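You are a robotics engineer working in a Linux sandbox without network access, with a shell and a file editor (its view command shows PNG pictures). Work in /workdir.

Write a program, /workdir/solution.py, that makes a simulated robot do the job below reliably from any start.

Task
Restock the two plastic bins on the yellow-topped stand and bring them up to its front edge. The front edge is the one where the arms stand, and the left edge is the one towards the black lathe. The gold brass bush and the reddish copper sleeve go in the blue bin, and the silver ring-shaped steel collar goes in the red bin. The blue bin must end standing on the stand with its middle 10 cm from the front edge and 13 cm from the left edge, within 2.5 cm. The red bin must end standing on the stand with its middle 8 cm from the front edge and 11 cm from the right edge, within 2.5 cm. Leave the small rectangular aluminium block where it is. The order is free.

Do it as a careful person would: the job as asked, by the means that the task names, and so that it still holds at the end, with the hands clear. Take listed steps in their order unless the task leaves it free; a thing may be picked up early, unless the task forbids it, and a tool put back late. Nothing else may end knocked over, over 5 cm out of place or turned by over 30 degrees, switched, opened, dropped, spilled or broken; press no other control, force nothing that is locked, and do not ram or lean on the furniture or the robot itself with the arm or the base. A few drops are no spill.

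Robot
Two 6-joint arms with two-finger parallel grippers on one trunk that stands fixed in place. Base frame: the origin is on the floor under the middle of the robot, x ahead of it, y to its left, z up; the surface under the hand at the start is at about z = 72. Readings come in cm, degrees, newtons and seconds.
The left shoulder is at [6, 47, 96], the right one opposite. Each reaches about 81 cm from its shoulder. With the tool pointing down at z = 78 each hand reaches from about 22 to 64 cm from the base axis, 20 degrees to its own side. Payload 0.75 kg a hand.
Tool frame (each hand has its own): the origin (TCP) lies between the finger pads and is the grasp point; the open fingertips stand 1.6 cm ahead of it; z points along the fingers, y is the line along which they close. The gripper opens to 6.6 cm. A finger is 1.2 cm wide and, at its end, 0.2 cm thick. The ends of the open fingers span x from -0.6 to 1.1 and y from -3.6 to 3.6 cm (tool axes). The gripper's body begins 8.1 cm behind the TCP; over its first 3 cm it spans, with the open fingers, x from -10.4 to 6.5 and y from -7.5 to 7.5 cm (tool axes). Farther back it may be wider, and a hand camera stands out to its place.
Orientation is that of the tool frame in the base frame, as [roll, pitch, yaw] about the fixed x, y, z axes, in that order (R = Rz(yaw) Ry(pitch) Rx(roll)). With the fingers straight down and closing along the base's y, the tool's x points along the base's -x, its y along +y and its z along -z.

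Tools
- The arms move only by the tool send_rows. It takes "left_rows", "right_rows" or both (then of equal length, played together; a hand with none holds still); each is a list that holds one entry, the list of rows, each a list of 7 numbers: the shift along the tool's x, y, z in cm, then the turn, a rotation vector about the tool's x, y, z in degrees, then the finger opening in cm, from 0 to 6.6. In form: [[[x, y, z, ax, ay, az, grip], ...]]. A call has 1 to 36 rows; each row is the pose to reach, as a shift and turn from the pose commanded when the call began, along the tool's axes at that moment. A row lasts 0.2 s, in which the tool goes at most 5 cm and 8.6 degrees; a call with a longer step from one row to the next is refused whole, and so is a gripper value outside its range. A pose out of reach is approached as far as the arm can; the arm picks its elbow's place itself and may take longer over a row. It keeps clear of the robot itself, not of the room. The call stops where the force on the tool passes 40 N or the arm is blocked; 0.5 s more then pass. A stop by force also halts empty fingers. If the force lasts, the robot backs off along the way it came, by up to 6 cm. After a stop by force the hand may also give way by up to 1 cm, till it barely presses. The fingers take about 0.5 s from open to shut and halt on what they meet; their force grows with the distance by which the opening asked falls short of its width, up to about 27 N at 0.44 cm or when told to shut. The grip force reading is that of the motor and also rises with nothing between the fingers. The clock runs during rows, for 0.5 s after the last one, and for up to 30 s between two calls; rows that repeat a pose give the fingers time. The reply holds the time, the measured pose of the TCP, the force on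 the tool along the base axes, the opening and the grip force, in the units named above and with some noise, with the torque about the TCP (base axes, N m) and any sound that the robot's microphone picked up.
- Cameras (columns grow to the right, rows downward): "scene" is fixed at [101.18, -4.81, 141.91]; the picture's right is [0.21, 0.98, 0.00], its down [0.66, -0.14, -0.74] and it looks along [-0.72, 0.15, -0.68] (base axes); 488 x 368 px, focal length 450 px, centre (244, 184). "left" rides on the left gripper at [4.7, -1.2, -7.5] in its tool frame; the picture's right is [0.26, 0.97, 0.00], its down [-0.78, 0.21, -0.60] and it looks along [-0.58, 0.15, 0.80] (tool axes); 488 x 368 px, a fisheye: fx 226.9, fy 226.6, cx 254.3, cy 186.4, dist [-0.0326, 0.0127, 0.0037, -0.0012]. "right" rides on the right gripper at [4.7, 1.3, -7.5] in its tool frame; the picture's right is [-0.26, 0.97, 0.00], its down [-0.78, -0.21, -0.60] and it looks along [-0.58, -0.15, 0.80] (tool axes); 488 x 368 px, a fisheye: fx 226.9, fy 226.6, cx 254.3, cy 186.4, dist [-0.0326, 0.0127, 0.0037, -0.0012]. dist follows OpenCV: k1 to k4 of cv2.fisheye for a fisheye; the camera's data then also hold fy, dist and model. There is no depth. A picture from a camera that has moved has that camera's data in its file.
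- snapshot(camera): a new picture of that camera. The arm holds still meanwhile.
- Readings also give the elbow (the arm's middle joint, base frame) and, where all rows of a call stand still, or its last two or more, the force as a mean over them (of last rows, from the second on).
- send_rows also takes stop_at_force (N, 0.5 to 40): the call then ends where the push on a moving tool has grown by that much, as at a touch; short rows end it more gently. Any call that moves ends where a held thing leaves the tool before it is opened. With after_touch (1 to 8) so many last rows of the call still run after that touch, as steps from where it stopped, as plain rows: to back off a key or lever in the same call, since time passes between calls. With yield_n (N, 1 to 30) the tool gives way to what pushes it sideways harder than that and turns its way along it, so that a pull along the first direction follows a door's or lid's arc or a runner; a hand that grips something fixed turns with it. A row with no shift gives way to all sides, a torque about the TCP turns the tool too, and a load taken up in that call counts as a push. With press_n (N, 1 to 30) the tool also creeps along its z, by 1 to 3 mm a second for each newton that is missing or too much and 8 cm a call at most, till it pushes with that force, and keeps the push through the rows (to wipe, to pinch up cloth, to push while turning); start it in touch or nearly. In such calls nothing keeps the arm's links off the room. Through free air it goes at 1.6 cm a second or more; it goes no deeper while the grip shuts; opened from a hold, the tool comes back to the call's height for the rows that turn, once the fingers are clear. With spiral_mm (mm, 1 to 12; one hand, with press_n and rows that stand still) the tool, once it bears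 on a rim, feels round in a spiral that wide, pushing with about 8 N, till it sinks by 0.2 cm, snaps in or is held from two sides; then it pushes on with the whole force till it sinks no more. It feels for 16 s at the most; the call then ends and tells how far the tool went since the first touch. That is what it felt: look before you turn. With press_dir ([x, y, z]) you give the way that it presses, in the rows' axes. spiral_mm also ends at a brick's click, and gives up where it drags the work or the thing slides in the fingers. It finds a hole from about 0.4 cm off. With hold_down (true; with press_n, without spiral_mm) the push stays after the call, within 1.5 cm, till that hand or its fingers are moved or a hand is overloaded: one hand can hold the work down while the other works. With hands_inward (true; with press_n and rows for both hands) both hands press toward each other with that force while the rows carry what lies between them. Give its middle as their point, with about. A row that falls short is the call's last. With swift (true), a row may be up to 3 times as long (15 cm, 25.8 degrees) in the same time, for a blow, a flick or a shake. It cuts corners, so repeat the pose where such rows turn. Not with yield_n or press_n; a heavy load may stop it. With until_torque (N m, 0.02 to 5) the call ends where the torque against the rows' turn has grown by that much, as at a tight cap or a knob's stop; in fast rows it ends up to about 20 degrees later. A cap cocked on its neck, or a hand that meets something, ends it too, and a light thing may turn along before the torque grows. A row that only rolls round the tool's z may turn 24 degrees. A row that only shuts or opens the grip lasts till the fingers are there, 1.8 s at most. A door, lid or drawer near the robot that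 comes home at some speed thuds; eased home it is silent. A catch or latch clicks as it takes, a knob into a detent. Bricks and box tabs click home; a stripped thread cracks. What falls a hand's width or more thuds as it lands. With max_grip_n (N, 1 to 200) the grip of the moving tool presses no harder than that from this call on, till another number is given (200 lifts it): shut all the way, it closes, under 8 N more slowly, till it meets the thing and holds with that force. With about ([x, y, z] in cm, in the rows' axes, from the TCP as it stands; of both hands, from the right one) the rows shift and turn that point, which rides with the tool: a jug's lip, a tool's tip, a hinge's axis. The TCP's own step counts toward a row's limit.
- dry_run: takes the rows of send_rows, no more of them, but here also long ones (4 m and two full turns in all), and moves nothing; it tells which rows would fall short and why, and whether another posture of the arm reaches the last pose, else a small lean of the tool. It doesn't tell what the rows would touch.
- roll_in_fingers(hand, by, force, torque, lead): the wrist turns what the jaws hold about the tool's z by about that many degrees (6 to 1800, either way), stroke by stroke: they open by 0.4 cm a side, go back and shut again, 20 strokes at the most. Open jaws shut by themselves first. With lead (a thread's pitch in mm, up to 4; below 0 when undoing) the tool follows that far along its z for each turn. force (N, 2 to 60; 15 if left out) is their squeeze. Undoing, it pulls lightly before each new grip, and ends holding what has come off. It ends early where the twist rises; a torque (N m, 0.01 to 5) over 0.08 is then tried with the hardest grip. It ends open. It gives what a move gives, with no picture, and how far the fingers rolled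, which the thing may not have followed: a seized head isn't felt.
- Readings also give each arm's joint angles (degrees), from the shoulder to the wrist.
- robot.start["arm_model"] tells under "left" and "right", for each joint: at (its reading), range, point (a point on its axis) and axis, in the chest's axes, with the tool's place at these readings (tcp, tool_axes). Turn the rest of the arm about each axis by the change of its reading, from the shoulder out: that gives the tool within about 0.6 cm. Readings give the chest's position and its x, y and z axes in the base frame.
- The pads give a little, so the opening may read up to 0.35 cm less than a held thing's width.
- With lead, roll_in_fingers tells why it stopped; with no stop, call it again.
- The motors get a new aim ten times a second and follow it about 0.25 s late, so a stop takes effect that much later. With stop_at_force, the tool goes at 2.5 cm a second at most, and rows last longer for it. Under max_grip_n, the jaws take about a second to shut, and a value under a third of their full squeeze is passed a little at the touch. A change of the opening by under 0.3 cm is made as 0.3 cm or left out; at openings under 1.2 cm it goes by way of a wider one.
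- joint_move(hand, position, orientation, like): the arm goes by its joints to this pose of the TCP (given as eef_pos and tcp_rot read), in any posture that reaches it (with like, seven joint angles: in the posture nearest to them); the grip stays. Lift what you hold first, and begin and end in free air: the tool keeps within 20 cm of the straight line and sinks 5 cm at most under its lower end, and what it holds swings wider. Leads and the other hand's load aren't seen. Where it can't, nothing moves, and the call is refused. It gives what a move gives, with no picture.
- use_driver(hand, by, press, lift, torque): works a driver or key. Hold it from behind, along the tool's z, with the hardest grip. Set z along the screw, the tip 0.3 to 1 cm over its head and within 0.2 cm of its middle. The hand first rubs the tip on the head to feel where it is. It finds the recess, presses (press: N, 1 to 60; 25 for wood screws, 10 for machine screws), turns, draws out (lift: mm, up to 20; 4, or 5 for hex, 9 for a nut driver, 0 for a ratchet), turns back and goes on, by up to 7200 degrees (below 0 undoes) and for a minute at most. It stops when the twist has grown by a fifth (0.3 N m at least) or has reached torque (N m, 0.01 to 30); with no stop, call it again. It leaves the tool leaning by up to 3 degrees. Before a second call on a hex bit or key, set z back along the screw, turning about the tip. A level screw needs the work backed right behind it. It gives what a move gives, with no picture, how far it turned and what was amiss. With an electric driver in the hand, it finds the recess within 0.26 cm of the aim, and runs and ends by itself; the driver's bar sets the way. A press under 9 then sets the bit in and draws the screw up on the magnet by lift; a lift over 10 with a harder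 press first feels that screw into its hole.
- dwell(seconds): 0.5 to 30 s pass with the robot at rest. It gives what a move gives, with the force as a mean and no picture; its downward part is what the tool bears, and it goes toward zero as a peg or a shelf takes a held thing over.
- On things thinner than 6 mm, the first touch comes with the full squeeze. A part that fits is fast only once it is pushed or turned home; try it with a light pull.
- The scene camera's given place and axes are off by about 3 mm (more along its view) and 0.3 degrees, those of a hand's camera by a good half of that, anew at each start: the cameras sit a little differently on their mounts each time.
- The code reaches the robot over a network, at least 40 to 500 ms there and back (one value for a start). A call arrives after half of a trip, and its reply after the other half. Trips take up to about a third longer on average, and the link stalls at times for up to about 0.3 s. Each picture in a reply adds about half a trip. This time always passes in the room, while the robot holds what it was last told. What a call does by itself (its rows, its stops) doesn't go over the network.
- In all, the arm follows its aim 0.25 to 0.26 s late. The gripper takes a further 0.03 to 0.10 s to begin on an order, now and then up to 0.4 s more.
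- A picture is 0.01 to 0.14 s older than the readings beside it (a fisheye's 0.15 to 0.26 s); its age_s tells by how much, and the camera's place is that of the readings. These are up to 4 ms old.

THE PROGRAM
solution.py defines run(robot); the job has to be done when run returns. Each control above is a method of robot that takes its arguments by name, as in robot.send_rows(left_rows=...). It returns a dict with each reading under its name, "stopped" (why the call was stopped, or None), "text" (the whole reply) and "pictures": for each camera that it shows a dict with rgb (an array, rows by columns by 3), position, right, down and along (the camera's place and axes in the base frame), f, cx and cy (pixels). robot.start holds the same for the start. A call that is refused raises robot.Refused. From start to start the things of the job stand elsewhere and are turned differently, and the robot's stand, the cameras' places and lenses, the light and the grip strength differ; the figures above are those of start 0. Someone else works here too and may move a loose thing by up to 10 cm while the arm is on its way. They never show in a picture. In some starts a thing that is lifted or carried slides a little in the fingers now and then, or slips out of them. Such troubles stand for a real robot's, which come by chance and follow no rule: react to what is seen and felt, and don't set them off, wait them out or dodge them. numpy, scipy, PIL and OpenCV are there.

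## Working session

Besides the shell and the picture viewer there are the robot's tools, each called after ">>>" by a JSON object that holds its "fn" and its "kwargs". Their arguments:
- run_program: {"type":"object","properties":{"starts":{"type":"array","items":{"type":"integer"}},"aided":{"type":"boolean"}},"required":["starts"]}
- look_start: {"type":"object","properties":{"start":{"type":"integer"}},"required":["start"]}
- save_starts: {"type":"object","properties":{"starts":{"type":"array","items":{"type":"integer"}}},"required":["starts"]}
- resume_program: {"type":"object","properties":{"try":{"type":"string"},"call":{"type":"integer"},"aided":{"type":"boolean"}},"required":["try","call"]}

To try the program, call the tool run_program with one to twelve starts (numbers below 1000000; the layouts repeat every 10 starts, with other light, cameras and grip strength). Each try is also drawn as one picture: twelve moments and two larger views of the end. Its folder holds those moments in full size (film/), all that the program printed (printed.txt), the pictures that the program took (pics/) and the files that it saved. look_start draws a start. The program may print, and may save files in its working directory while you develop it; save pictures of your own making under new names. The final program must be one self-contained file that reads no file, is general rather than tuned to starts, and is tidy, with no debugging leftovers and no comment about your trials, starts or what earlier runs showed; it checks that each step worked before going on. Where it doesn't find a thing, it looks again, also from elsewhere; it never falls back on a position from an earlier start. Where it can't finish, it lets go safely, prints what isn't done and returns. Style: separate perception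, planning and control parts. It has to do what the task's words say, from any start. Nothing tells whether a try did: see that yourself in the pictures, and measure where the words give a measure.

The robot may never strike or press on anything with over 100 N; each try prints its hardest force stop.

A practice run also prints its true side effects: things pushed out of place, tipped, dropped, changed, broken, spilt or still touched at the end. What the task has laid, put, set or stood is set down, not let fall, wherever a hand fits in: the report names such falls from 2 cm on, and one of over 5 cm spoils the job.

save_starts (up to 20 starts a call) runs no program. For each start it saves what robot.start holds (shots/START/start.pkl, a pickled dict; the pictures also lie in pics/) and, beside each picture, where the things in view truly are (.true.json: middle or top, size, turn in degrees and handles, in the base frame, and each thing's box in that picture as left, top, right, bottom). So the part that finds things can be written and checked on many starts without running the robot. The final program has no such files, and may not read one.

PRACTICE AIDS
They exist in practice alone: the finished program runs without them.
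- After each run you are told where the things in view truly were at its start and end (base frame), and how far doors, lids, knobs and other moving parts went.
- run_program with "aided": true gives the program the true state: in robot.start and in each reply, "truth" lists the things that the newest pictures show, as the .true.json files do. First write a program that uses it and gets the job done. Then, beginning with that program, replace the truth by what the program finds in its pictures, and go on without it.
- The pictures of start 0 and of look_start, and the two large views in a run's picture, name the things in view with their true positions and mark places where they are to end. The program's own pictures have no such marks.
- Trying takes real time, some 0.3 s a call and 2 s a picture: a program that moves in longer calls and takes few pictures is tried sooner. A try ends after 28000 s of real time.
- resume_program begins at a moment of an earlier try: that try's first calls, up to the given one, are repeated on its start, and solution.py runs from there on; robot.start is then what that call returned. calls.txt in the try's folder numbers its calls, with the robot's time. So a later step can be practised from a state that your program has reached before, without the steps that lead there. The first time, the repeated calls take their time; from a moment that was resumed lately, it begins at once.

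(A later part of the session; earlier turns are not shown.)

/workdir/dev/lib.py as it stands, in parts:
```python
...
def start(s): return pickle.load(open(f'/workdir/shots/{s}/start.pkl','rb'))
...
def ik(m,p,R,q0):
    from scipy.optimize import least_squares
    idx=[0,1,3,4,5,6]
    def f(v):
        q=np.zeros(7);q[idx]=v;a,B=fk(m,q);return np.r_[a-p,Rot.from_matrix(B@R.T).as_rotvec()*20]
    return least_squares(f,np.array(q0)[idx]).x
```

```bash
cd /workdir && cat src/c_planning.py
```

```text
# =============================================================================
# Planning
# =============================================================================

STRETCH = 58.2                              # farthest planned distance from shoulder to wrist
YAW_RANGE = 120 * DEG                       # of a hand, either way from its middle heading
TIP_HEIGHT = 0.45                           # of the fingertips over the surface when gripping a part
RIM_DEPTH = 1.9                             # of the grasp point under a bin's rim
WALL_OPENING = 3.0
OVERHANG = 3.6                              # how far a bin may pass the stand's edge on its way
NEAR_ENOUGH = 1.2                           # of a bin to its goal
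CELL = np.array([1.0, 1.5])                 # grid on which the bins' moves are planned
BLOCKED = 1e4


@dataclass(frozen=True, eq=False)
class Pose:
    """A downward tool pose: the fingers close across the heading yaw and lean towards it."""
    point: np.ndarray
    yaw: float
    lean: float = 0.0

    @property
    def frame(self):
        c, s = np.cos(self.lean), np.sin(self.lean)
        return Frame(self.point, about_z(self.yaw) @ [[-c, 0, s], [0, 1, 0], [-s, 0, -c]])

    def shifted(self, shift):
        return replace(self, point=self.point + shift)

    def at_height(self, z):
        return replace(self, point=np.append(self.point[:2], z))


@dataclass(frozen=True)
class Grasp:
    hand: str
    pose: Pose
    opening: float
    cost: float


@dataclass(frozen=True)
class PartMove:
    """Put a part in its bin or, as a relay, where the other hand can take it."""
    name: str
    grasp: Grasp
    relay: bool = False


@dataclass(frozen=True)
class BinMove:
    """Take a bin by a wall, square it to yaw and carry its foot along path, lift above the stand."""
    colour: str
    grasp: Grasp
    path: np.ndarray
    yaw: float
    lift: float
    moves_left: int


def other_hand(hand):
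    return "left" if hand == "right" else "right"


def middle_heading(hand):
    return -SIDES[hand] * 45 * DEG


def hand_yaws(hand, yaw, period):
    """The headings within the wrist's range that equal yaw up to multiples of period."""
    turns = wrap(yaw - middle_heading(hand), period) + span(2 * np.pi, period)
    return middle_heading(hand) + turns[np.abs(turns) <= YAW_RANGE]


def wrist_twist(hand, pose):
    dx, dy, _ = pose.point - SHOULDERS[hand]
    return abs(wrap(pose.yaw - np.arctan2(dy, dx)))


def spare_reach(hand, pose, shifts=0.0):
    wrist = pose.frame.to_world([0, 0, -HAND_LENGTH]) + shifts
    return STRETCH - np.linalg.norm(wrist - SHOULDERS[hand], axis=-1)


def gripper_points(pose, opening, shifts=np.zeros(3)):
    points = np.unique(np.vstack(gripper_pieces(opening)), axis=0)
    return pose.frame.to_world(points[points[:, 2] > -9]) + shifts[..., None, :]


def clearance(points, things, inside=None):
    """Least distance of a set of points from things; in the bin named inside, from its walls."""
    least = np.full(points.shape[:-2], 10.0)
    for thing in things:
        gap = -thing.gap(points) - WALL if thing.name == inside else thing.gap(points)
        above = points[..., 2] - thing.top + (0.6 if thing.name in BIN_SIZES else 0.0)
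        least = np.minimum(least, np.maximum(gap, above).min(axis=-1))
    return least


def obstacles(world, *but):
    things = [PLATFORM, world.block, *world.bins.values(), *world.parts.values()]
    return [thing for thing in things if thing is not None and thing.name not in but]


def shortfall(value, wanted):
    return np.maximum(wanted - value, 0)


def cheapest_route(toll, cell, start, end):
    """A few straight legs between two cells of a grid of tolls per cm, as a list of cells."""
    allowed = toll < BLOCKED
    allowed[start] = allowed[end] = True
    nodes = np.argwhere(allowed)
    legs = nodes[None] - nodes[:, None]
    costs = np.zeros(legs.shape[:2])
    shares = np.linspace(0, 1, 30)
    for share in shares:
        costs += sample(toll.astype(np.float32), (nodes[:, None] + share * legs)[..., ::-1] + 0.5)
    costs = costs / len(shares) * np.linalg.norm(legs * cell, axis=-1) + 2.0
    first, last = (np.flatnonzero((nodes == node).all(axis=1))[0] for node in (start, end))
    _, towards_end = dijkstra(costs, indices=last, return_predecessors=True)
    route = [first]
    while route[-1] != last:
        route.append(towards_end[route[-1]])
    return [tuple(node) for node in nodes[route]]


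# ---- Where the hands look from ----------------------------------------------

def within_reach(hand, pose):
    towards_shoulder = unit(SHOULDERS[hand] - pose.frame.to_world([0, 0, -HAND_LENGTH]))
    return pose.shifted(towards_shoulder * shortfall(spare_reach(hand, pose), 2.0))


def parking_pose(hand):
    return Pose(np.array([28.0, 40.0 * SIDES[hand], 110.0]), middle_heading(hand))


def survey_pose(hand, stand, attempt):
    """A place high over the stand; each attempt looks from another one."""
    ahead, aside, height, turn = ((-5, 17, 36, 105), (9, 13, 26, 10), (-12, 12, 28, 0))[attempt % 3]
    side = SIDES[hand]
    point = stand.frame.to_world([ahead, side * aside, stand.half[2] + height])
    return within_reach(hand, Pose(point, -side * turn * DEG))


def inspection_pose(box):
    """A hand and a place from which its camera sees the whole floor of a bin."""
    hand = min(SIDES, key=lambda name: np.linalg.norm(box.foot - SHOULDERS[name]))
    yaw = middle_heading(hand)
    return hand, within_reach(hand, Pose(box.foot + 21 * UP, yaw))


# ---- Parts ------------------------------------------------------------------

def grasp_pose(part, yaw, lean):
    """The pose that has the part's middle on the fingers' centre line, the tips just off the surface."""
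    turned = Pose(np.zeros(3), yaw, lean).frame
    tip_height = TIP_HEIGHT + 0.5 * abs(np.sin(lean)) + 0.2 * (part.top - part.foot[2] - 1.8) * (not part.lying)
    middle = part.frame.origin
    back = (middle[2] - part.foot[2] - tip_height) / np.cos(lean)
    return Pose(middle - turned.to_world([PAD_MIDDLE, 0, TIP - back]), yaw, lean)


def grip_width(part, yaw):
    across_ends = part.lying and abs(wrap(yaw - part.yaw, np.pi)) > 45 * DEG
    return part.length if across_ends else 2 * part.radius


def plan_grasp(world, name, hand, but=(), near=None):
    """The roomiest and most upright grasp of a part, if possible like the pose near; or None."""
    part = world.parts[name]
    things, inside = obstacles(world, name, *but), world.bin_at(part.foot)
    yaws = hand_yaws(hand, part.yaw, np.pi / 2) if part.lying else hand_yaws(hand, world.stand.yaw, 15 * DEG)
    grasps = []
    for yaw, lean in product(yaws, span(32 * DEG, 8 * DEG)):
        pose, width = grasp_pose(part, yaw, lean), grip_width(part, yaw)
        spare = spare_reach(hand, pose)
        for slack in (2.6, 1.8, 1.0) if spare > 0 else ():
            room = min(clearance(gripper_points(pose, width + slack), things, inside), 0.7 * slack)
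            cost = (abs(lean) / (16 * DEG) + 0.2 * wrist_twist(hand, pose) + 2 * shortfall(room, 1.8) ** 2
                    + 0.15 * shortfall(spare, 2.0) + (width != 2 * part.radius))
            if near is not None:
                cost += abs(yaw - near.yaw) + 3 * abs(lean - near.lean)
            if room > 0.1:
                grasps.append(Grasp(hand, pose, width + slack, cost))
    return min(grasps, key=lambda grasp: grasp.cost, default=None)


def release_opening(width):
    return width + 0.9


def berths(world, name, hand, box):
    """For each heading, the pose over a bin's middle, shifts from there, and the room that each has."""
    part = Part(name, box.foot + WALL * UP)
    contents = [other for other in world.parts.values() if other.name != name and box.gap(other.foot) < 0]
    shifts = grid(span(box.half[0] - 3.2, 0.6), span(box.half[1] - 3.2, 0.6)).reshape(-1, 3) @ box.frame.axes.T
    for yaw in hand_yaws(hand, box.yaw, 22.5 * DEG):
        pose = grasp_pose(part, yaw, 0.0)
        points = gripper_points(pose, release_opening(2 * part.radius), shifts)
        room = clearance(points, [PLATFORM, box, *contents], inside=box.name)
        for other in contents:
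            room = np.minimum(room, other.gap(part.foot + shifts) - part.radius - 1.0)
        yield pose, shifts, room


def plan_berth(world, name, hand, least_room=1.0):
    """Where the hand sets the part down in its bin, or None if it doesn't reach in."""
    best_cost, best = BLOCKED, None
    for pose, shifts, room in berths(world, name, hand, world.bins[HOMES[name]]):
        spare = spare_reach(hand, pose, shifts)
        costs = (shortfall(room, 2.5) ** 2 + 0.2 * shortfall(spare, 2.0) + 0.2 * wrist_twist(hand, pose)
                 + BLOCKED * ((room < least_room) | (spare < least_room - 1.0)))
        if costs.min() < best_cost:
            best_cost, best = costs.min(), pose.shifted(shifts[costs.argmin()])
    return best


def plan_rest(world, name, grasp, taker):
    """Where the grasp sets the part down on the stand, as it stood, so that the hand taker gets at it."""
    part, half = world.parts[name], world.stand.half
    spots = world.stand.frame.to_world(grid(span(half[0] - 4, 1), span(half[1] - 4, 1), half[2])).reshape(-1, 3)
    things = obstacles(world, name)
    gaps = np.min([thing.gap(spots) for thing in things], axis=0)
    costs = (shortfall(gaps, 7.0) ** 2 + shortfall(-world.stand.gap(spots), 9.0)
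             + shortfall(PLATFORM.gap(spots), 11.0) + 0.02 * np.linalg.norm(spots - part.foot, axis=1)
             + 3 * shortfall(spare_reach(taker, Pose(2 * UP, 0.0), spots), 2.0))
    best_cost, best = BLOCKED, None
    for yaw in hand_yaws(grasp.hand, 0.0, 30 * DEG):
        pose, shifts = grasp_pose(part, yaw, grasp.pose.lean), spots - part.foot
        room = clearance(gripper_points(pose, grasp.opening, shifts), things)
        unfit = (room < 1.2) | (gaps < 3.5) | (spare_reach(grasp.hand, pose, shifts) < 0)
        total = costs + wrist_twist(grasp.hand, pose) + BLOCKED * unfit
        if total.min() < best_cost:
            best_cost, best = total.min(), pose.shifted(shifts[total.argmin()])
    return best


def plan_carry(world, name, hand, start, end):
    """Waypoints for a carried part that keep it over the stand and off the wrong bin and the block."""
    half, step = world.stand.half, 2.5
    cells = world.stand.frame.to_world(grid(span(half[0], step), span(half[1], step), half[2]))
    toll = 1 + 0.2 * shortfall(-world.stand.gap(cells), 8.0)
    toll += 5 * shortfall(spare_reach(hand, Pose(UP * (start[2] - TOP), 0.0), cells), 0.0)
    for thing in obstacles(world, HOMES[name], "platform", *PART_SIZES):
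        toll += shortfall(thing.gap(cells), 4.0)
    ends = [np.unravel_index(np.linalg.norm(cells - point, axis=-1).argmin(), toll.shape) for point in (start, end)]
    return [np.append(cells[cell][:2], end[2]) for cell in cheapest_route(toll, step, *ends)[1:-1]] + [end]


# ---- Bins -------------------------------------------------------------------

def wall_grasps(box):
    """The ways in which a hand can pinch one of a bin's walls."""
    for hand, quarter in product(SIDES, range(4)):
        out, along = (heading(box.yaw + turns * np.pi / 2) for turns in (quarter, quarter + 1))
        depth, width = box.half[quarter % 2], box.half[1 - quarter % 2]
        middle = box.foot + out * (depth - WALL / 2) + UP * (box.size[2] - RIM_DEPTH)
        inward = along * np.sign(along @ (SHOULDERS[hand] - middle))
        for yaw in hand_yaws(hand, box.yaw + (quarter + 1) * np.pi / 2, np.pi):
            for lean, offset, cost in ((0, 0, 0), (12, 0, 1), (22, 0, 3), (22, width - 4.5, 7)):
                pose = Pose(middle + inward * offset, yaw, lean * DEG)
                yield Grasp(hand, pose, WALL_OPENING, 10 + cost + (depth > width))


def carried_along(pose, before, after):
    """A pose fixed to a box, after the box has moved."""
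    point = (after.frame @ before.frame.inverse()).to_world(pose.point)
    return Pose(point, pose.yaw + wrap(after.yaw - before.yaw), pose.lean)


class Places:
    """The grid of places on the stand that one bin, set square, can be brought to."""

    def __init__(self, world, colour, margin, over_block):
        stand, box = world.stand, world.bins[colour]
        self.box = box
        self.square = replace(box, yaw=box.yaw - wrap(box.yaw - stand.yaw, np.pi / 2))
        self.half, self.half_now = (np.abs(about_z(b.yaw - stand.yaw)[:2, :2]) @ box.half[:2]
                                    for b in (self.square, box))
        here = stand.frame.to_local(box.foot)[:2]
        limits = np.maximum(stand.half[:2] - self.half + OVERHANG, np.abs(here) + 0.01)
        lines = [start + span(60, step) for start, step in zip(here, CELL)]
        self.lines = [line[np.abs(line) <= limit] for line, limit in zip(lines, limits)]
        self.feet = stand.frame.to_world(grid(*self.lines, stand.half[2]))
        self.shifts = self.feet - box.foot
        self.travel = np.linalg.norm(self.shifts, axis=-1)
        self.start = self.cell_at(box.foot)
        self.goal = self.start if world.miss(colour) <= NEAR_ENOUGH else self.cell_at(world.goal(colour))
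        self.fixed = [PLATFORM] + [part for part in world.parts.values() if not world.bin_at(part.foot)]
        self.passable = np.all([self._keeps(thing, 2 * margin if isinstance(thing, Part) else margin)
                                for thing in self.fixed], axis=0)
        self.restful = self.passable.copy()
        if world.block is not None:
            self.fixed.append(world.block)
            self.restful &= self._keeps(world.block, margin)
        if not over_block:
            self.passable = self.restful

    def cell_at(self, point):
        return np.unravel_index(np.linalg.norm(self.feet - point, axis=-1).argmin(), self.feet.shape[:2])

    def gaps(self, thing):
        """The bin's distance from a thing, at each place."""
        axes = self.square.frame.axes
        offsets = np.abs((thing.foot - self.feet) @ axes)[..., :2]
        if isinstance(thing, Box):
            extent = (np.abs(axes.T @ thing.frame.axes) @ thing.half)[:2]
        else:
            extent = np.hypot(thing.radius, thing.lying * thing.length / 2)
        return (offsets - extent - self.square.half[:2]).max(axis=-1)

    def _keeps(self, thing, margin):
        """Where the bin keeps the margin from a thing, or at first at least gets no closer to it."""
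        gaps = self.gaps(thing)
        return (gaps >= margin) | ((gaps >= gaps[self.start] - 0.1) & (self.travel < 12))

    def workable(self, grasp):
        """The places at which a grasp of the squared bin is in reach and clear of the fixed things."""
        cells = self.passable & (spare_reach(grasp.hand, grasp.pose, self.shifts) > 0)
        cells[cells] = clearance(gripper_points(grasp.pose, grasp.opening, self.shifts[cells]), self.fixed) > 0.8
        return cells


class Shunter:
    """Plans how the two bins get past each other. Its arrays are indexed [blue x, blue y, red x, red y]."""

    def __init__(self, world, margin, over_block):
        self.world, self.over_block = world, over_block
        self.places = {colour: Places(world, colour, margin, over_block) for colour in BIN_SIZES}
        blue, red = self.places["blue"], self.places["red"]
        self.start = blue.start + red.start
        gaps = self._gaps("blue", np.zeros(2), blue.half)
        near_start = self.spread("blue", blue.travel) + self.spread("red", red.travel) < 12
        self.apart = (gaps >= margin) | ((gaps >= gaps[self.start] - 0.1) & near_start)
        self.restful = self.apart & self.spread("blue", blue.restful) & self.spread("red", red.restful)
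        self.options = [option for colour, places in self.places.items() for grasp in wall_grasps(places.square)
                        if (option := self._option(colour, grasp))]

    @staticmethod
    def spread(colour, cells):
        return cells[:, :, None, None] if colour == "blue" else cells[None, None]

    def _other(self, colour):
        return self.places["red" if colour == "blue" else "blue"]

    def _now(self, colour, states):
        """The cells of one bin in an array of states, with the other bin where it stands."""
        return states[:, :, self.start[2], self.start[3]] if colour == "blue" else states[self.start[:2]]

    def _gaps(self, colour, offset, half):
        """In each state, the other bin's distance from a rectangle that rides with this one."""
        own, other = self.places[colour], self._other(colour)
        extent = np.where(other.travel[..., None] < 0.1, other.half_now, other.half)
        dx, dy = (np.abs(own.lines[k][:, None] + offset[k] - other.lines[k]) - half[k] for k in (0, 1))
        gaps = np.maximum(dx[:, None, :, None] - extent[..., 0], dy[None, :, None, :] - extent[..., 1])
        return gaps if colour == "blue" else gaps.transpose(2, 3, 0, 1)

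    def _option(self, colour, grasp):
        """The states in which a grasp works, and which of them one move by it joins."""
        cells = self.places[colour].workable(grasp)
        if not cells.any():
            return None
        offset = ((grasp.pose.point - self.places[colour].box.foot) @ self.world.stand.frame.axes)[:2]
        fingers = np.abs(about_z(grasp.pose.yaw - self.world.stand.yaw)[:2, :2]) @ (3.2, 4.0)
        free = self.apart & self.spread(colour, cells) & (self._gaps(colour, offset, fingers) > 0)
        neighbours = np.zeros((3, 3, 3, 3), bool)
        neighbours[np.s_[:, :, 1, 1] if colour == "blue" else np.s_[1, 1]] = ndimage.generate_binary_structure(2, 1)
        states = np.flatnonzero(free).astype(np.int32)
        return colour, grasp, states, ndimage.label(free, neighbours)[0].ravel()[states]

    def _if_set_down(self, colour, costs):
        """The costs after setting a bin down, allowing for a miss of one cell except at its goal."""
        worst = ndimage.maximum_filter(costs, self.spread(colour, np.ones((3, 3))).shape, mode="nearest")
        return np.where(self.at_goal(colour), costs, worst)

    def at_goal(self, colour):
        cells = np.zeros(self.places[colour].travel.shape, bool)
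        cells[self.places[colour].goal] = True
        return self.spread(colour, cells)

    def _costs_to_reach(self, wanted):
        """For each state, the cost of the moves that lead to a wanted one."""
        costs = np.where(wanted & self.restful, 0, BLOCKED).astype(np.int16)
        for _ in range(8):
            before = costs.copy()
            landed = {colour: self._if_set_down(colour, before).ravel() for colour in self.places}
            for colour, grasp, states, groups in self.options:
                cheapest = np.full(groups.max(initial=0) + 1, BLOCKED, np.int16)
                np.minimum.at(cheapest, groups, landed[colour][states])
                costs.ravel()[states] = np.minimum(costs.ravel()[states], cheapest[groups] + grasp.cost)
            costs[~self.restful] = BLOCKED
            if costs[self.start] == before[self.start] < BLOCKED or np.array_equal(costs, before):
                break
        return costs

    def first_move(self, wanted):
        """The first of the cheapest moves to a wanted state, or None."""
        costs = self._costs_to_reach(wanted)
        landed = {colour: self._now(colour, self._if_set_down(colour, costs)) for colour in self.places}
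        best_total, best = BLOCKED, None
        for colour, grasp, states, groups in self.options:
            labels = np.zeros(costs.shape, np.int32)
            labels.ravel()[states] = groups
            region = self._now(colour, labels) == (labels[self.start] or -1)
            totals = np.where(region & (self.places[colour].travel > 0.1), landed[colour] + grasp.cost, BLOCKED)
            if totals.min() < best_total:
                best_total, best = totals.min(), (colour, grasp, region, totals == totals.min())
        return best and self._move(*best, moves_left=int(best_total - best[1].cost) // 10)

    def _move(self, colour, grasp, region, ends, moves_left):
        places, goal = self.places[colour], self.world.goal(colour)
        room = np.min([places.gaps(thing) for thing in (*places.fixed, self._other(colour).box)], axis=0)
        overhang = (np.abs(grid(*places.lines))[..., :2] + places.half - self.world.stand.half[:2]).max(axis=-1)
        toll = 1 + 0.5 * shortfall(np.maximum(room, 0), 4.0) ** 2 + 0.3 * np.maximum(overhang, 0)
        detour = places.travel + np.linalg.norm(places.feet - goal, axis=-1) + 2 * toll
        detour -= 2 * np.minimum(ndimage.distance_transform_edt(np.pad(ends, 1))[1:-1, 1:-1], 3)
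        end = places.goal if ends[places.goal] else np.unravel_index(np.where(ends, detour, np.inf).argmin(), ends.shape)
        route = cheapest_route(np.where(region, toll, BLOCKED), CELL, places.start, end)
        path = np.array([places.feet[cell] for cell in route[1:-1]] + [goal if end == places.cell_at(goal) else places.feet[end]])
        grasp = replace(grasp, pose=carried_along(grasp.pose, places.square, places.box))
        return BinMove(colour, grasp, path, places.square.yaw, 4.2 if self.over_block else 1.5, moves_left)


def shunters(world):
    """Planners from the most careful to the boldest; only the last ones lift a bin over the block."""
    for margin, over_block in ((1.7, False), (1.2, False), (1.5, True), (0.6, True)):
        yield Shunter(world, margin, over_block)


def stocking_states(shunter, names):
    """The states of the bins in which one hand can both take one of these parts and reach into its bin."""
    world, wanted = shunter.world, np.zeros(shunter.apart.shape, bool)
    for name, hand in product(names, SIDES):
        if plan_grasp(world, name, hand, but=BIN_SIZES) is None:
            continue
        home = shunter.places[HOMES[name]]
        cells = np.zeros(home.travel.shape, bool)
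        for pose, shifts, room in berths(world, name, hand, home.box):
            cells |= (spare_reach(hand, pose, home.shifts[:, :, None] + shifts[room > 1.5]) > 0.5).any(axis=-1)
        states = shunter.spread(HOMES[name], cells)
        hemmed_in = plan_grasp(world, name, hand) is None
        for colour, places in shunter.places.items():
            stays = (places.travel < 0.1) & (not hemmed_in)
            states = states & shunter.spread(colour, stays | (places.gaps(world.parts[name]) > (5 if hemmed_in else 3)))
        wanted |= states
    wanted[shunter.start] = False
    return wanted


# ---- The next step ----------------------------------------------------------

def plan_stocking(world):
    """The next step towards having the parts in their bins, or None."""
    names = [name for name in world.parts if not world.is_stocked(name)]
    grasps = [(name, plan_grasp(world, name, hand)) for name, hand in product(names, SIDES)]
    grasps = sorted(((name, grasp) for name, grasp in grasps if grasp), key=lambda pair: pair[1].cost)
    for name, grasp in grasps:
        if plan_berth(world, name, grasp.hand):
            return PartMove(name, grasp)
    relays = []
    for name, grasp in grasps:
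        taker = other_hand(grasp.hand)
        if not plan_grasp(world, name, taker) and plan_rest(world, name, grasp, taker):
            relays.append((plan_berth(world, name, taker) is None, PartMove(name, grasp, relay=True)))
    relay = min(relays, key=lambda pair: pair[0], default=(True, None))[1]
    for shunter in shunters(world) if names else ():
        move = shunter.first_move(stocking_states(shunter, names))
        if move or relay:
            return move if move and (move.moves_left == 0 or not relay) else relay
    return None


def plan_delivery(world):
    """The next step towards having the bins at their goals, or None."""
    if all(world.miss(colour) <= NEAR_ENOUGH for colour in world.bins):
        return None
    for shunter in shunters(world):
        move = shunter.first_move(shunter.at_goal("blue") & shunter.at_goal("red"))
        if move:
            return move
    return None
```

```bash
cd /workdir && cat dev/lib.py dev/t1.py dev/t2.py dev/t3.py dev/exp_base.py; cat solution.py | tail -45
```

```text
import numpy as np,cv2,pickle,json,sys
sys.path.insert(0,'/workdir/dev')
from tr import truth
from mont import mont
from scipy.spatial.transform import Rotation as Rot
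class Cam:
    def __init__(s,p):
        s.p=np.array(p['position'],float); R=np.array([p['right'],p['down'],p['along']],float).T
        u,_,v=np.linalg.svd(R); s.R=u@v
        s.f=np.array([p['f'],p.get('fy',p['f'])]); s.c=np.array([p['cx'],p['cy']]); s.k=p.get('dist'); s.rgb=p.get('rgb')
    def proj(s,P):
        q=(np.asarray(P,float)-s.p)@s.R
        if s.k is None: return q[...,:2]/q[...,2:]*s.f+s.c
        r=np.hypot(q[...,0],q[...,1])+1e-12; t=np.arctan2(r,q[...,2]); k=s.k
        td=t*(1+k[0]*t**2+k[1]*t**4+k[2]*t**6+k[3]*t**8)
        return q[...,:2]*(td/r)[...,None]*s.f+s.c
def start(s): return pickle.load(open(f'/workdir/shots/{s}/start.pkl','rb'))
def line(a,b,n=20): return np.linspace(a,b,n)
def rect(c,sx,sy,yaw,z):
    a=np.radians(yaw);R=np.array([[np.cos(a),-np.sin(a)],[np.sin(a),np.cos(a)]])
    P=np.array([[-1,-1],[1,-1],[1,1],[-1,1],[-1,-1]])*[sx/2,sy/2]@R.T+c[:2]
    P=np.c_[P,np.full(5,z)]
    return np.vstack([line(P[i],P[i+1]) for i in range(4)])
def circ(c,r,z):
    a=np.linspace(0,2*np.pi,33); return np.c_[c[0]+r*np.cos(a),c[1]+r*np.sin(a),np.full(33,z)]
def draw(im,cam,P,S,col=(0,255,0),off=0.0):
    uv=(cam.proj(P)+off)*S-0.5
    cv2.polylines(im,[np.round(uv*16).astype(np.int32)],False,col,1,cv2.LINE_AA,4)
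def up(rgb,S,g=1.0): 
    im=cv2.resize(np.ascontiguousarray(rgb[...,::-1]),None,fx=S,fy=S,interpolation=cv2.INTER_CUBIC)
    return (255*(im/255.)**g).astype(np.uint8)
def overlay(cam,T,S=2,g=0.7):
    im=up(cam.rgb,S,g)
    for n,t in T.items():
        if n=='yellow stand top': draw(im,cam,rect(t['top'],40,50,0,72),S)
        elif n in('blue','red','aluminium block'):
            for z in t['foot_top_z']: draw(im,cam,rect(t['centre'],*t['size'][:2],t['yaw'],z),S)
        else:
            for z in t['foot_top_z']: draw(im,cam,circ(t['centre'],t['size'][0]/2,z),S)
    return im
def tt(d):
    T={}
    for t in d.get('truth',[]):
        n=t['name']
        if n=='tray': continue
        if n=='parts bin': n='blue' if max(t['size'])>19 else 'red'
        T[n]=t
    return T
def ray(s,uv):
    m=(np.asarray(uv,float)-s.c)/s.f
    if s.k is None: q=np.concatenate([m,np.ones_like(m[...,:1])],-1)
    else:
        td=np.linalg.norm(m,axis=-1); t=td.copy(); k=s.k
        for _ in range(10): t=td/(1+k[0]*t**2+k[1]*t**4+k[2]*t**6+k[3]*t**8)
        q=np.concatenate([m*(np.sin(t)/td)[...,None],np.cos(t)[...,None]],-1)
    q=q/np.linalg.norm(q,axis=-1,keepdims=True)
    return q@s.R.T
def tri(obs):
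    A=np.zeros((3,3));b=np.zeros(3)
    for c,uv in obs:
        d=ray(c,uv);M=np.eye(3)-np.outer(d,d);A+=M;b+=M@c.p
    return np.linalg.solve(A,b)
def fk(m,q):
    p=np.array(m['tcp']);R=np.array(m['tool_axes']).T
    for j in range(6,-1,-1):
        a=np.array(m['axis'][j]); 
        if not a.any(): continue
        M=Rot.from_rotvec(a/np.linalg.norm(a)*(q[j]-m['at'][j]),degrees=True).as_matrix(); o=np.array(m['point'][j]); p=M@(p-o)+o; R=M@R
    return p+[0,0,96],R
def ik(m,p,R,q0):
    from scipy.optimize import least_squares
    idx=[0,1,3,4,5,6]
    def f(v):
        q=np.zeros(7);q[idx]=v;a,B=fk(m,q);return np.r_[a-p,Rot.from_matrix(B@R.T).as_rotvec()*20]
    return least_squares(f,np.array(q0)[idx]).x
import sys,time; sys.path.insert(0,'/workdir/dev')
from lib import *
import sol as S
np.set_printoptions(precision=2,suppress=True,linewidth=220,floatmode='fixed',sign=' ')
def tool(d,h): return S.Frame(np.array(d[h+'_eef_pos']),Rot.from_euler('xyz',d[h+'_tcp_rot'],degrees=True).as_matrix())
def pieces(d):
    out=[]
    for h in S.SIDES:
        T=tool(d,h); out+=[T.to_world(p) for p in S.gripper_pieces(d[h+'_gripper_width'])]
    return out
def show(v,boxes,Sc=1.3,parts=()):
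    im=up(np.clip(v.rgb,0,255).astype(np.uint8),Sc,0.7); m=cv2.resize(v.open,im.shape[1::-1])<0.5; im[m]=im[m]*[1,0.6,1]
    for b in list(boxes)+list(parts):
        P=b.outline(v.frame.origin,0.7 if max(getattr(b,'size',[1]))>6 else 0.3)[0]
        for uv in v.project(P[v.sees(P,[o for o in boxes if o.name in S.BIN_SIZES and o is not b])]): cv2.circle(im,tuple(np.round(uv*Sc-.5).astype(int)),0,(0,255,0),-1)
    return im
if __name__=='__main__':
  ims=[]
  for s in range(20):
    d=start(s); T=truth(s); t0=time.time()
    V={c:S.View(p,S.colour_cast(p),pieces(d)) for c,p in d['pictures'].items()}; F0={c:v.frame for c,v in V.items()}
    st=S.find_stand(list(V.values())); W=S.World(stand=st); B=S.find_bins(list(V.values()),W)
    es=st.foot[:2]-T['yellow stand top']['top'][:2]; o=[]
    for h in S.SIDES:
        t=tool(d,h); c=t.change_to(V[h].frame@F0[h].inverse()@t); c[3:]/=S.DEG; c[:2]-=es; o.append(c)
    print('%2d'%s,np.r_[es,st.yaw/S.DEG],*[np.r_[B[c].foot[:2]-T[c]['centre'][:2]-es,B[c].yaw/S.DEG] for c in B],*[np.array2string(c,precision=1) for c in o],'%.1f'%(time.time()-t0))
    if s in (17,9): ims+=[show(v,[st,*B.values()]) for v in V.values()]
  mont(ims,3,'/workdir/v/a.png')
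import sys; sys.path.insert(0,'/workdir/dev')
from t1 import *
N=['brass bush','copper sleeve','steel collar','aluminium block']
for s in range(20):
    d=start(s); T={**truth((s+10)%20),**truth(s)}
    V=[S.View(p,S.colour_cast(p),pieces(d)) for c,p in d['pictures'].items()]
    W=S.World(stand=S.find_stand(V)); W.bins=S.find_bins(V,W); t0=time.time()
    fits=S.find_small_things(V,W); o=[]
    rel=lambda p:W.stand.frame.to_local(p)[:2]+T['yellow stand top']['top'][:2]
    for f in fits:
        sc=[a for a,b in f]; k=int(np.argmax(sc)); p=rel(f[k][1].foot)
        e,n=min((np.linalg.norm(p-T[n]['centre'][:2]),n) for n in N if n in T)
        o.append((n[:2] if e<2.5 else '--')+('' if e>2.5 else ('' if N[k]==n else '!!')+('L!' if getattr(f[k][1],'lying',0) else '')+'(%.1f)'%e)+'/'.join('%02d'%(100*a) for a in (sc if e<2.5 else [max(sc)])))
    print(s,'%.1f'%(time.time()-t0),*o)
import sys; sys.path.insert(0,'/workdir/dev')
from t1 import *
from dataclasses import replace
def world_of(T):
    f=lambda t:np.r_[t['centre'][:2],72.]
    W=S.World(stand=S.Box('stand',S.STAND_SIZE,np.r_[T['yellow stand top']['top'][:2],72-S.STAND_SIZE[2]]),block=S.Box('block',S.BLOCK_SIZE,f(T['aluminium block'])))
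    W.bins={c:S.Box(c,S.BIN_SIZES[c],f(T[c])) for c in S.BIN_SIZES}; W.parts={n:S.Part(n,f(T[n])) for n in S.PART_SIZES}
    return W
def sim(W,rng,noise=0.35,verbose=False):
    out=[]
    for k in range(16):
        st=S.plan_stocking(W) or S.plan_delivery(W)
        if st is None: break
        g=st.grasp; tag=f'{g.hand[0].upper()}'+(f'~{g.pose.lean/S.DEG:.0f}' if g.pose.lean else '')
        if isinstance(st,S.PartMove):
            p=S.plan_rest(W,st.name,g,S.other_hand(g.hand)) if st.relay else S.plan_berth(W,st.name,g.hand)
            q=p.frame.to_world([.3,0,1]); W.parts[st.name]=S.Part(st.name,np.r_[q[:2]+rng.normal(0,noise/2,2),72 if st.relay else 72.4])
            out.append(f'{st.name[:2]}{">" if st.relay else ""}:{tag}'+(f'(c{g.cost:.1f})' if g.cost>1.5 else ''))
        else:
            b=W.bins[st.colour]; n=replace(b,foot=st.path[-1]+np.r_[rng.normal(0,noise,2),0],yaw=st.yaw+rng.normal(0,noise*3*S.DEG))
            for nm,p in W.parts.items():
                if b.gap(p.foot)<0: W.parts[nm]=replace(p,foot=(n.frame@b.frame.inverse()).to_world(p.foot))
            W.bins[st.colour]=n; o=b.frame.to_local(g.pose.point); e=W.stand.frame.to_local(st.path[-1])[:2]+[20,25]
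            out.append(f'{st.colour.upper()}:{tag}[{o[0]:.0f},{o[1]:.0f}]'+('^' if st.lift>3 else '')+f'x{len(st.path)}->'+('G' if W.miss(st.colour)<1.2 else f'{e[0]:.0f},{e[1]:.0f}'))
    ok=all(W.is_stocked(n) for n in S.HOMES) and all(W.miss(c)<=1.25 for c in W.bins)
    return ok,out
if __name__=='__main__':
  for s in range(10):
    t0=time.time(); ok,out=sim(world_of({**truth(s+10),**truth(s)}),np.random.default_rng(s)); print(s,ok,'%.0fs'%(time.time()-t0),*out)
import numpy as np, pickle, time
from scipy.spatial.transform import Rotation as Rot
def down(yaw=0,tilt=(0,0,0)):
    return Rot.from_rotvec(tilt,degrees=True)*Rot.from_euler('xyz',[180,0,180+yaw],degrees=True)
class X:
    def __init__(s,robot):
        s.r=robot; s.last=robot.start; s.g={'left':6.6,'right':6.6}; s.log=[robot.start]
    def pose(s,h): return np.array(s.last[h+'_eef_pos']),Rot.from_euler('xyz',s.last[h+'_tcp_rot'],degrees=True)
    def show(s,h,tag):
        d=s.last
        print(len(s.log)-1,tag,'t',d['t'],d[h+'_eef_pos'],d[h+'_tcp_rot'],'F',d[h+'_contact_force'],'w',d[h+'_gripper_width'],d[h+'_gripper_force'],d['stopped'],list(d.get('pictures',{})))
    def rel(s,h,dp,dR=None,g=None,v=2.5,w=7,hold=1,**k):
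        p,R=s.pose(h); dR=dR or Rot.identity()
        t=R.inv().apply(dp); rv=(R.inv()*dR*R).as_rotvec(degrees=True)
        n=int(max(np.ceil(np.linalg.norm(t)/v),np.ceil(np.linalg.norm(rv)/w),1))
        if g is not None: s.g[h]=g
        rows=[[*(t*min(i,n)/n),*(rv*min(i,n)/n),s.g[h]] for i in range(1,n+1+hold)]
        s.last=s.r.send_rows(**{h+'_rows':[np.array(rows).tolist()]},**k); s.log.append(s.last)
    def go(s,h,p1,R1=None,**k):
        p,R=s.pose(h)
        s.rel(h,np.array(p1)-p,None if R1 is None else R1*R.inv(),**k); s.show(h,f'go {np.round(p1,2)}')
    def grip(s,h,g,**k):
        s.rel(h,np.zeros(3),g=g,hold=0,**k); s.show(h,f'grip {g}')
    def snap(s,c):
        d=s.r.snapshot(camera=c); s.log.append(d); print(len(s.log)-1,'snap',c,d.get('t'),list(d.keys())[:30] if len(s.log)<6 else '')
        return d
    def truth(s,d=None):
        T={}
        for t in (d or s.last).get('truth',[]):
            n=t['name']
            if n=='tray': continue
            if n=='parts bin': n='blue' if max(t['size'])>19 else 'red'
            T[n]=t
        return T
    def save(s): pickle.dump(s.log,open('log.pkl','wb'))
        p,R=s.pose(h)
        s.rel(h,np.array(p1)-p,None if R1 is None else R1*R.inv(),**k); s.show(h,f'go {np.round(p1,2)}')
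    def grip(s,h,g,**k):
        s.rel(h,np.zeros(3),g=g,hold=0,**k); s.show(h,f'grip {g}')
    def snap(s,c):
        d=s.r.snapshot(camera=c); s.log.append(d); print(len(s.log)-1,'snap',c,d.get('t'),list(d.keys())[:30] if len(s.log)<6 else '')
        return d
    def truth(s,d=None):
        T={}
        for t in (d or s.last).get('truth',[]):
            n=t['name']
            if n=='tray': continue
            if n=='parts bin': n='blue' if max(t['size'])>19 else 'red'
            T[n]=t
        return T
    def save(s): pickle.dump(s.log,open('log.pkl','wb'))
def run(robot):
    x=X(robot); rng=np.random.default_rng(1); rec=[]
    cmd={}
    for h,s in (('left',1),('right',-1)):
        R=down(-90*s); p=np.array([42,5+22*s,105.])
        d=robot.joint_move(hand=h,position=p.tolist(),orientation=R.as_euler('xyz',degrees=True).tolist(),like=x.last[h+'_joint angles']); x.last=d; x.log.append(d); print(d['text'])
        cmd[h]=(p,R); rec.append((h,p,R.as_matrix(),d[h+'_joint angles'],d[h+'_eef_pos'],d[h+'_tcp_rot'],d[h+'_contact_force']))
    for c in('scene','left','right'): x.snap(c)
    def go(h,p1,R1,v=3,hold=1):
        p,R=cmd[h]; t=R.inv().apply(p1-p); rv=(R.inv()*R1).as_rotvec(degrees=True)
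        n=int(max(np.ceil(np.linalg.norm(t)/v),np.ceil(np.linalg.norm(rv)/8),1))
        rows=[[*(t*min(i,n)/n),*(rv*min(i,n)/n),6.6] for i in range(1,n+1+hold)]
        d=robot.send_rows(**{h+'_rows':[np.array(rows).tolist()]}); x.last=d; x.log.append(d); x.show(h,str(np.round(p1,2)))
        cmd[h]=(p1,R1); rec.append((h,p1,R1.as_matrix(),d[h+'_joint angles'],d[h+'_eef_pos'],d[h+'_tcp_rot'],d[h+'_contact_force']))
    try:
      for h,s in (('left',1),('right',-1)):
        for k in range(7):
            while True:
                p=np.array([rng.uniform(30,58),rng.uniform(-18,28),92.]); r=np.hypot(p[0]-6,p[1]-47*s)
                if r<58 and s*(p[1]-5)>-3: break
            R=down(np.degrees(np.arctan2(p[1]-47*s,p[0]-6))+rng.uniform(-10,50)*s)
            go(h,p,R); p=p-[0,0,5]; go(h,p,R,1.5); x.snap(h)
            p=p-[0,0,3]; go(h,p,R,1); x.snap(h)
            for j in range(2): p=p+np.r_[rng.normal(0,0.5,2),0]; go(h,p,R,1)
            go(h,p,R,1,hold=5)
            p=p+[0,0,6]; go(h,p,R,2); x.snap(h)
        go(h,np.array([30,35.*s,100]),down(-30*s))
    finally:
        x.save(); pickle.dump(rec,open('rec.pkl','wb'))
```

View /workdir/start0/pics/000_scene.png

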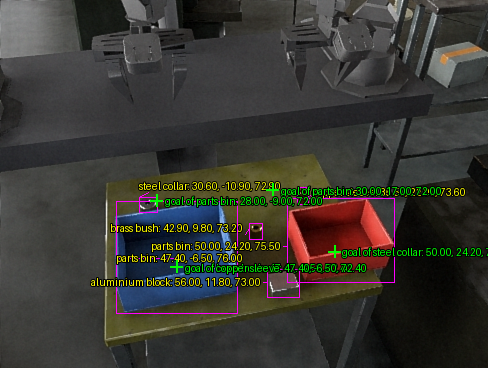

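```bash
cd /workdir && cat > /tmp/a.py <<'E'
import sys; sys.path.insert(0,'/workdir/dev')
from t1 import *
d=start(0); print(list(d.keys()))
m=d['arm_model']['left']
for k in m: print(k,m[k])
L=pickle.load(open('runs/003_start2/log.pkl','rb')); print(L[1]['text']); print(L[6]['text']); print(L[3]['text'])
rec=pickle.load(open('runs/003_start2/rec.pkl','rb'))
prev={}
for h,p,R,q,pos,rot,F in rec[:30]:
    m=L[0]['arm_model'][h]; qc=ik(m,p,R,q); qm=np.array(q)[[0,1,3,4,5,6]]
    print(h[0],p,'dq',qc-prev.get(h,qc),'lag',qm-qc,'err',np.array(pos)-p); prev[h]=qc
E
python /tmp/a.py
```

```text
['stopped', 'text', 't', 'left_eef_pos', 'left_tcp_rot', 'left_contact_force', 'left_torque', 'left_gripper_width', 'left_gripper_force', 'left_joint angles', 'left_elbow', 'right_eef_pos', 'right_tcp_rot', 'right_contact_force', 'right_torque', 'right_gripper_width', 'right_gripper_force', 'right_joint angles', 'right_elbow', 'chest position', 'chest axes', 'pictures', 'arm_model']
at [39.74, 4.45, 0.0, 93.85, 0.09, 82.39, 39.63]
range [[-175.0, 175.0], [-104.0, 70.0], [0.0, 0.0], [2.0, 178.0], [-175.0, 175.0], [-105.0, 126.0], [-175.0, 175.0]]
point [[6.0, 47.0, -4.81], [6.0, 47.0, 0.0], [6.0, 47.0, 0.0], [12.36, 41.72, 29.45], [27.57, 29.06, 26.56], [35.18, 22.74, 25.12], [35.08, 22.81, 14.64]]
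axis [[0.0, 0.0, -1.0], [0.6393, 0.769, 0.0], [0.0, 0.0, 0.0], [0.6393, 0.769, 0.0], [-0.7609, 0.6326, 0.1443], [0.6391, 0.7691, -0.0016], [0.0103, -0.0065, 0.9999]]
slides [False, False, False, False, False, False, False]
tcp [34.99, 22.87, 5.14]
tool_axes [[-1.0, 0.0008, 0.0095], [0.0009, 1.0, 0.0065], [-0.0095, 0.0065, -0.9999]]
t: 2.3
left_eef_pos: [42.08, 26.87, 104.03]
left_tcp_rot: [-178.7, -0.6, 90.3]
left_contact_force: [11.6, -7.8, 8.3]
left_torque: [0.2, 0.38, 0.03]
left_gripper_width: 6.6
left_gripper_force: 0.1
left_joint angles: [29.1, 11.5, 0.0, 78.9, 0.0, 91.0, -60.6]
left_elbow: [16.29, 41.2, 124.21]
right_eef_pos: [26.89, -10.85, 106.53]
right_tcp_rot: [-179.4, -0.4, -179.9]
right_contact_force: [2.4, 3.4, 4.4]
right_torque: [-0.3, 0.2, 0.01]
right_gripper_width: 6.6
right_gripper_force: 0.1
right_joint angles: [59.9, 12.1, 0.0, 73.3, 0.1, 95.4, 59.8]
right_elbow: [12.11, -36.48, 124.1]
chest position: [0.0, 0.0, 96.0]
chest axes: [[1.0, 0.0, 0.0], [0.0, 1.0, 0.0], [0.0, 0.0, 1.0]]
t: 7.4
left_eef_pos: [44.28, 25.86, 91.92]
left_tcp_rot: [179.8, -0.5, 149.6]
left_contact_force: [2.5, -1.5, 5.7]
left_torque: [0.13, 0.43, -0.04]
left_gripper_width: 6.6
left_gripper_force: 0.1
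left_joint angles: [29.0, 19.8, 0.0, 90.4, -0.2, 70.4, -1.4]
left_elbow: [19.8, 39.4, 122.19]
right_eef_pos: [41.7, -17.05, 104.43]
right_tcp_rot: [179.2, -0.5, -90.1]
right_contact_force: [-15.3, -11.2, -7.2]
right_torque: [-0.07, 0.19, -0.03]
right_gripper_width: 6.6
right_gripper_force: 0.0
right_joint angles: [39.9, 22.8, 0.0, 61.4, 0.1, 96.8, -50.0]
right_elbow: [19.13, -35.99, 121.3]
left joints allow a turn about the tool's z of: [170.0, -170.0]
chest position: [0.0, 0.0, 96.0]
chest axes: [[1.0, 0.0, 0.0], [0.0, 1.0, 0.0], [0.0, 0.0, 1.0]]
taken
l [  42.00   27.00  105.00] dq [ 0.00  0.00  0.00  0.00  0.00  0.00] lag [ 0.03  1.25  0.13  0.05 -0.01  0.37] err [ 0.08 -0.13 -0.97]
r [ 42.00 -17.00 105.00] dq [ 0.00  0.00  0.00  0.00  0.00  0.00] lag [ 0.08  0.07  1.05  0.14 -0.14  0.33] err [-0.30 -0.04 -0.57]
l [ 44.33  25.72  92.00] dq [ -0.04   9.35  11.68   0.04 -21.01  59.58] lag [-0.04  0.20 -0.05 -0.19  0.40 -0.01] err [-0.05  0.14 -0.08]
l [ 44.33  25.72  87.00] dq [-0.00  3.87  4.26 -0.00 -8.13 -0.00] lag [ 0.06  0.33 -0.21 -0.19  0.33  0.19] err [-0.01  0.03 -0.12]
l [ 44.33  25.72  84.00] dq [-0.00  2.87  1.78 -0.00 -4.65 -0.00] lag [ 0.06  0.26 -0.20 -0.19  0.38  0.19] err [-0.01  0.02 -0.06]
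l [ 43.68  26.17  84.00] dq [-0.11 -1.24  2.15 -0.00 -0.91 -0.11] lag [ 0.17  1.50 -0.24 -0.19  0.29  0.30] err [-0.27  0.07 -1.00]
l [ 43.90  25.91  84.00] dq [ 0.17  0.51 -0.88  0.00  0.37  0.17] lag [-0.00  0.99  0.64 -0.19 -0.08  0.13] err [-0.51  0.34 -1.02]
l [ 43.90  25.91  84.00] dq [ 0.00  0.00  0.00  0.00  0.00  0.00] lag [-0.00  0.99  0.64 -0.19 -0.08  0.13] err [-0.51  0.34 -1.02]
l [ 43.90  25.91  90.00] dq [ 0.00 -5.41 -4.13  0.00  9.54  0.00] lag [-0.00  2.30  0.87 -0.19 -0.42  0.13] err [-0.52  0.37 -2.12]
l [ 41.46   7.28  92.00] dq [ 19.15  18.71 -35.59  -0.01  16.89  -7.06] lag [-0.15 -0.41  2.17 -0.19 -0.91  0.09] err [-0.23  0.58 -0.81]
l [ 41.46   7.28  87.00] dq [ 0.00  2.32  5.53 -0.00 -7.85  0.00] lag [-0.15  0.17  0.23 -0.19 -0.06  0.09] err [ 0.05  0.23 -0.29]
l [ 41.46   7.28  84.00] dq [ 0.00  2.04  2.21 -0.00 -4.25  0.00] lag [-0.15  0.14  0.52 -0.19 -0.11  0.08] err [-0.04  0.31 -0.37]
l [ 41.47   7.55  84.00] dq [-0.21 -0.42  0.79 -0.00 -0.37 -0.21] lag [ 0.06  0.66  0.34 -0.19 -0.04  0.19] err [-0.19  0.21 -0.74]
l [ 41.10   7.47  84.00] dq [ 0.36 -0.39  0.74  0.00 -0.34  0.36] lag [-0.20  1.05  0.30 -0.19 -0.10 -0.16] err [-0.06  0.39 -1.08]
l [ 41.10   7.47  84.00] dq [ 0.00  0.00  0.00  0.00  0.00  0.00] lag [-0.20  1.05  0.30 -0.19 -0.10 -0.16] err [-0.06  0.39 -1.08]
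l [ 41.10   7.47  90.00] dq [-0.00 -3.70 -5.12  0.00  8.82 -0.00] lag [-0.10  2.45  1.32 -0.19 -0.62 -0.16] err [-0.36  0.65 -2.91]
l [ 38.49   2.86  92.00] dq [  5.25   4.44 -11.90   0.01   7.46   6.24] lag [-0.25  0.01  1.72 -0.09 -0.78 -0.30] err [-0.05  0.46 -0.87]
l [ 38.49   2.86  87.00] dq [-0.00  1.82  6.27 -0.00 -8.10  0.00] lag [-0.05  0.18  0.45 -0.09 -0.18 -0.10] err [-0.06  0.14 -0.37]
l [ 38.49   2.86  84.00] dq [-0.00  1.83  2.45 -0.00 -4.28  0.00] lag [-0.05  0.35  0.00 -0.09  0.10 -0.10] err [-0.01  0.10 -0.31]
l [ 38.34   2.47  84.00] dq [ 0.36  0.56 -1.07  0.00  0.51  0.36] lag [-0.21  0.28  0.87 -0.09 -0.31 -0.36] err [-0.03  0.46 -0.75]
l [ 38.21   2.47  84.00] dq [ 0.11 -0.19  0.37  0.00 -0.18  0.11] lag [-0.22  0.48  0.50 -0.09 -0.13 -0.37] err [ 0.02  0.41 -0.76]
l [ 38.21   2.47  84.00] dq [ 0.00  0.00  0.00  0.00  0.00  0.00] lag [-0.22  0.48  0.50 -0.09 -0.13 -0.37] err [-0.01  0.39 -0.76]
l [ 38.21   2.47  90.00] dq [ 0.00 -3.09 -5.91  0.00  9.00  0.00] lag [-0.12  2.66  1.12 -0.09 -0.43 -0.17] err [-0.28  0.60 -3.06]
l [ 37.85   4.32  92.00] dq [-0.86 -5.21  5.62  0.04 -0.43 50.32] lag [ 0.14  2.88 -0.41 -0.13  0.19 -0.09] err [-0.17  0.05 -2.44]
l [ 37.85   4.32  87.00] dq [-0.00  2.32  5.53  0.00 -7.85 -0.01] lag [ 0.14  0.66  0.46 -0.13 -0.05  0.02] err [-0.18  0.18 -0.79]
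l [ 37.85   4.32  84.00] dq [-0.00  2.03  2.21  0.00 -4.25 -0.00] lag [ 0.04  0.12  0.45 -0.13 -0.11  0.02] err [-0.12  0.16 -0.32]
l [ 36.50   3.37  84.00] dq [ 1.78 -0.06  0.12  0.00 -0.06  1.78] lag [-0.14  0.19  0.53 -0.13 -0.15 -0.16] err [ 0.02  0.31 -0.45]
l [ 36.41   3.16  84.00] dq [ 0.21  0.27 -0.50  0.00  0.24  0.21] lag [-0.04  0.22  1.04 -0.13 -0.39  0.04] err [-0.19  0.43 -0.70]
l [ 36.41   3.16  84.00] dq [ 0.00  0.00  0.00  0.00  0.00  0.00] lag [-0.04  0.22  1.04 -0.13 -0.39  0.04] err [-0.19  0.43 -0.70]
l [ 36.41   3.16  90.00] dq [ 0.00 -3.58 -5.26 -0.00  8.84  0.01] lag [-0.04  2.39  1.29 -0.13 -0.32  0.03] err [-0.38  0.68 -2.85]
```

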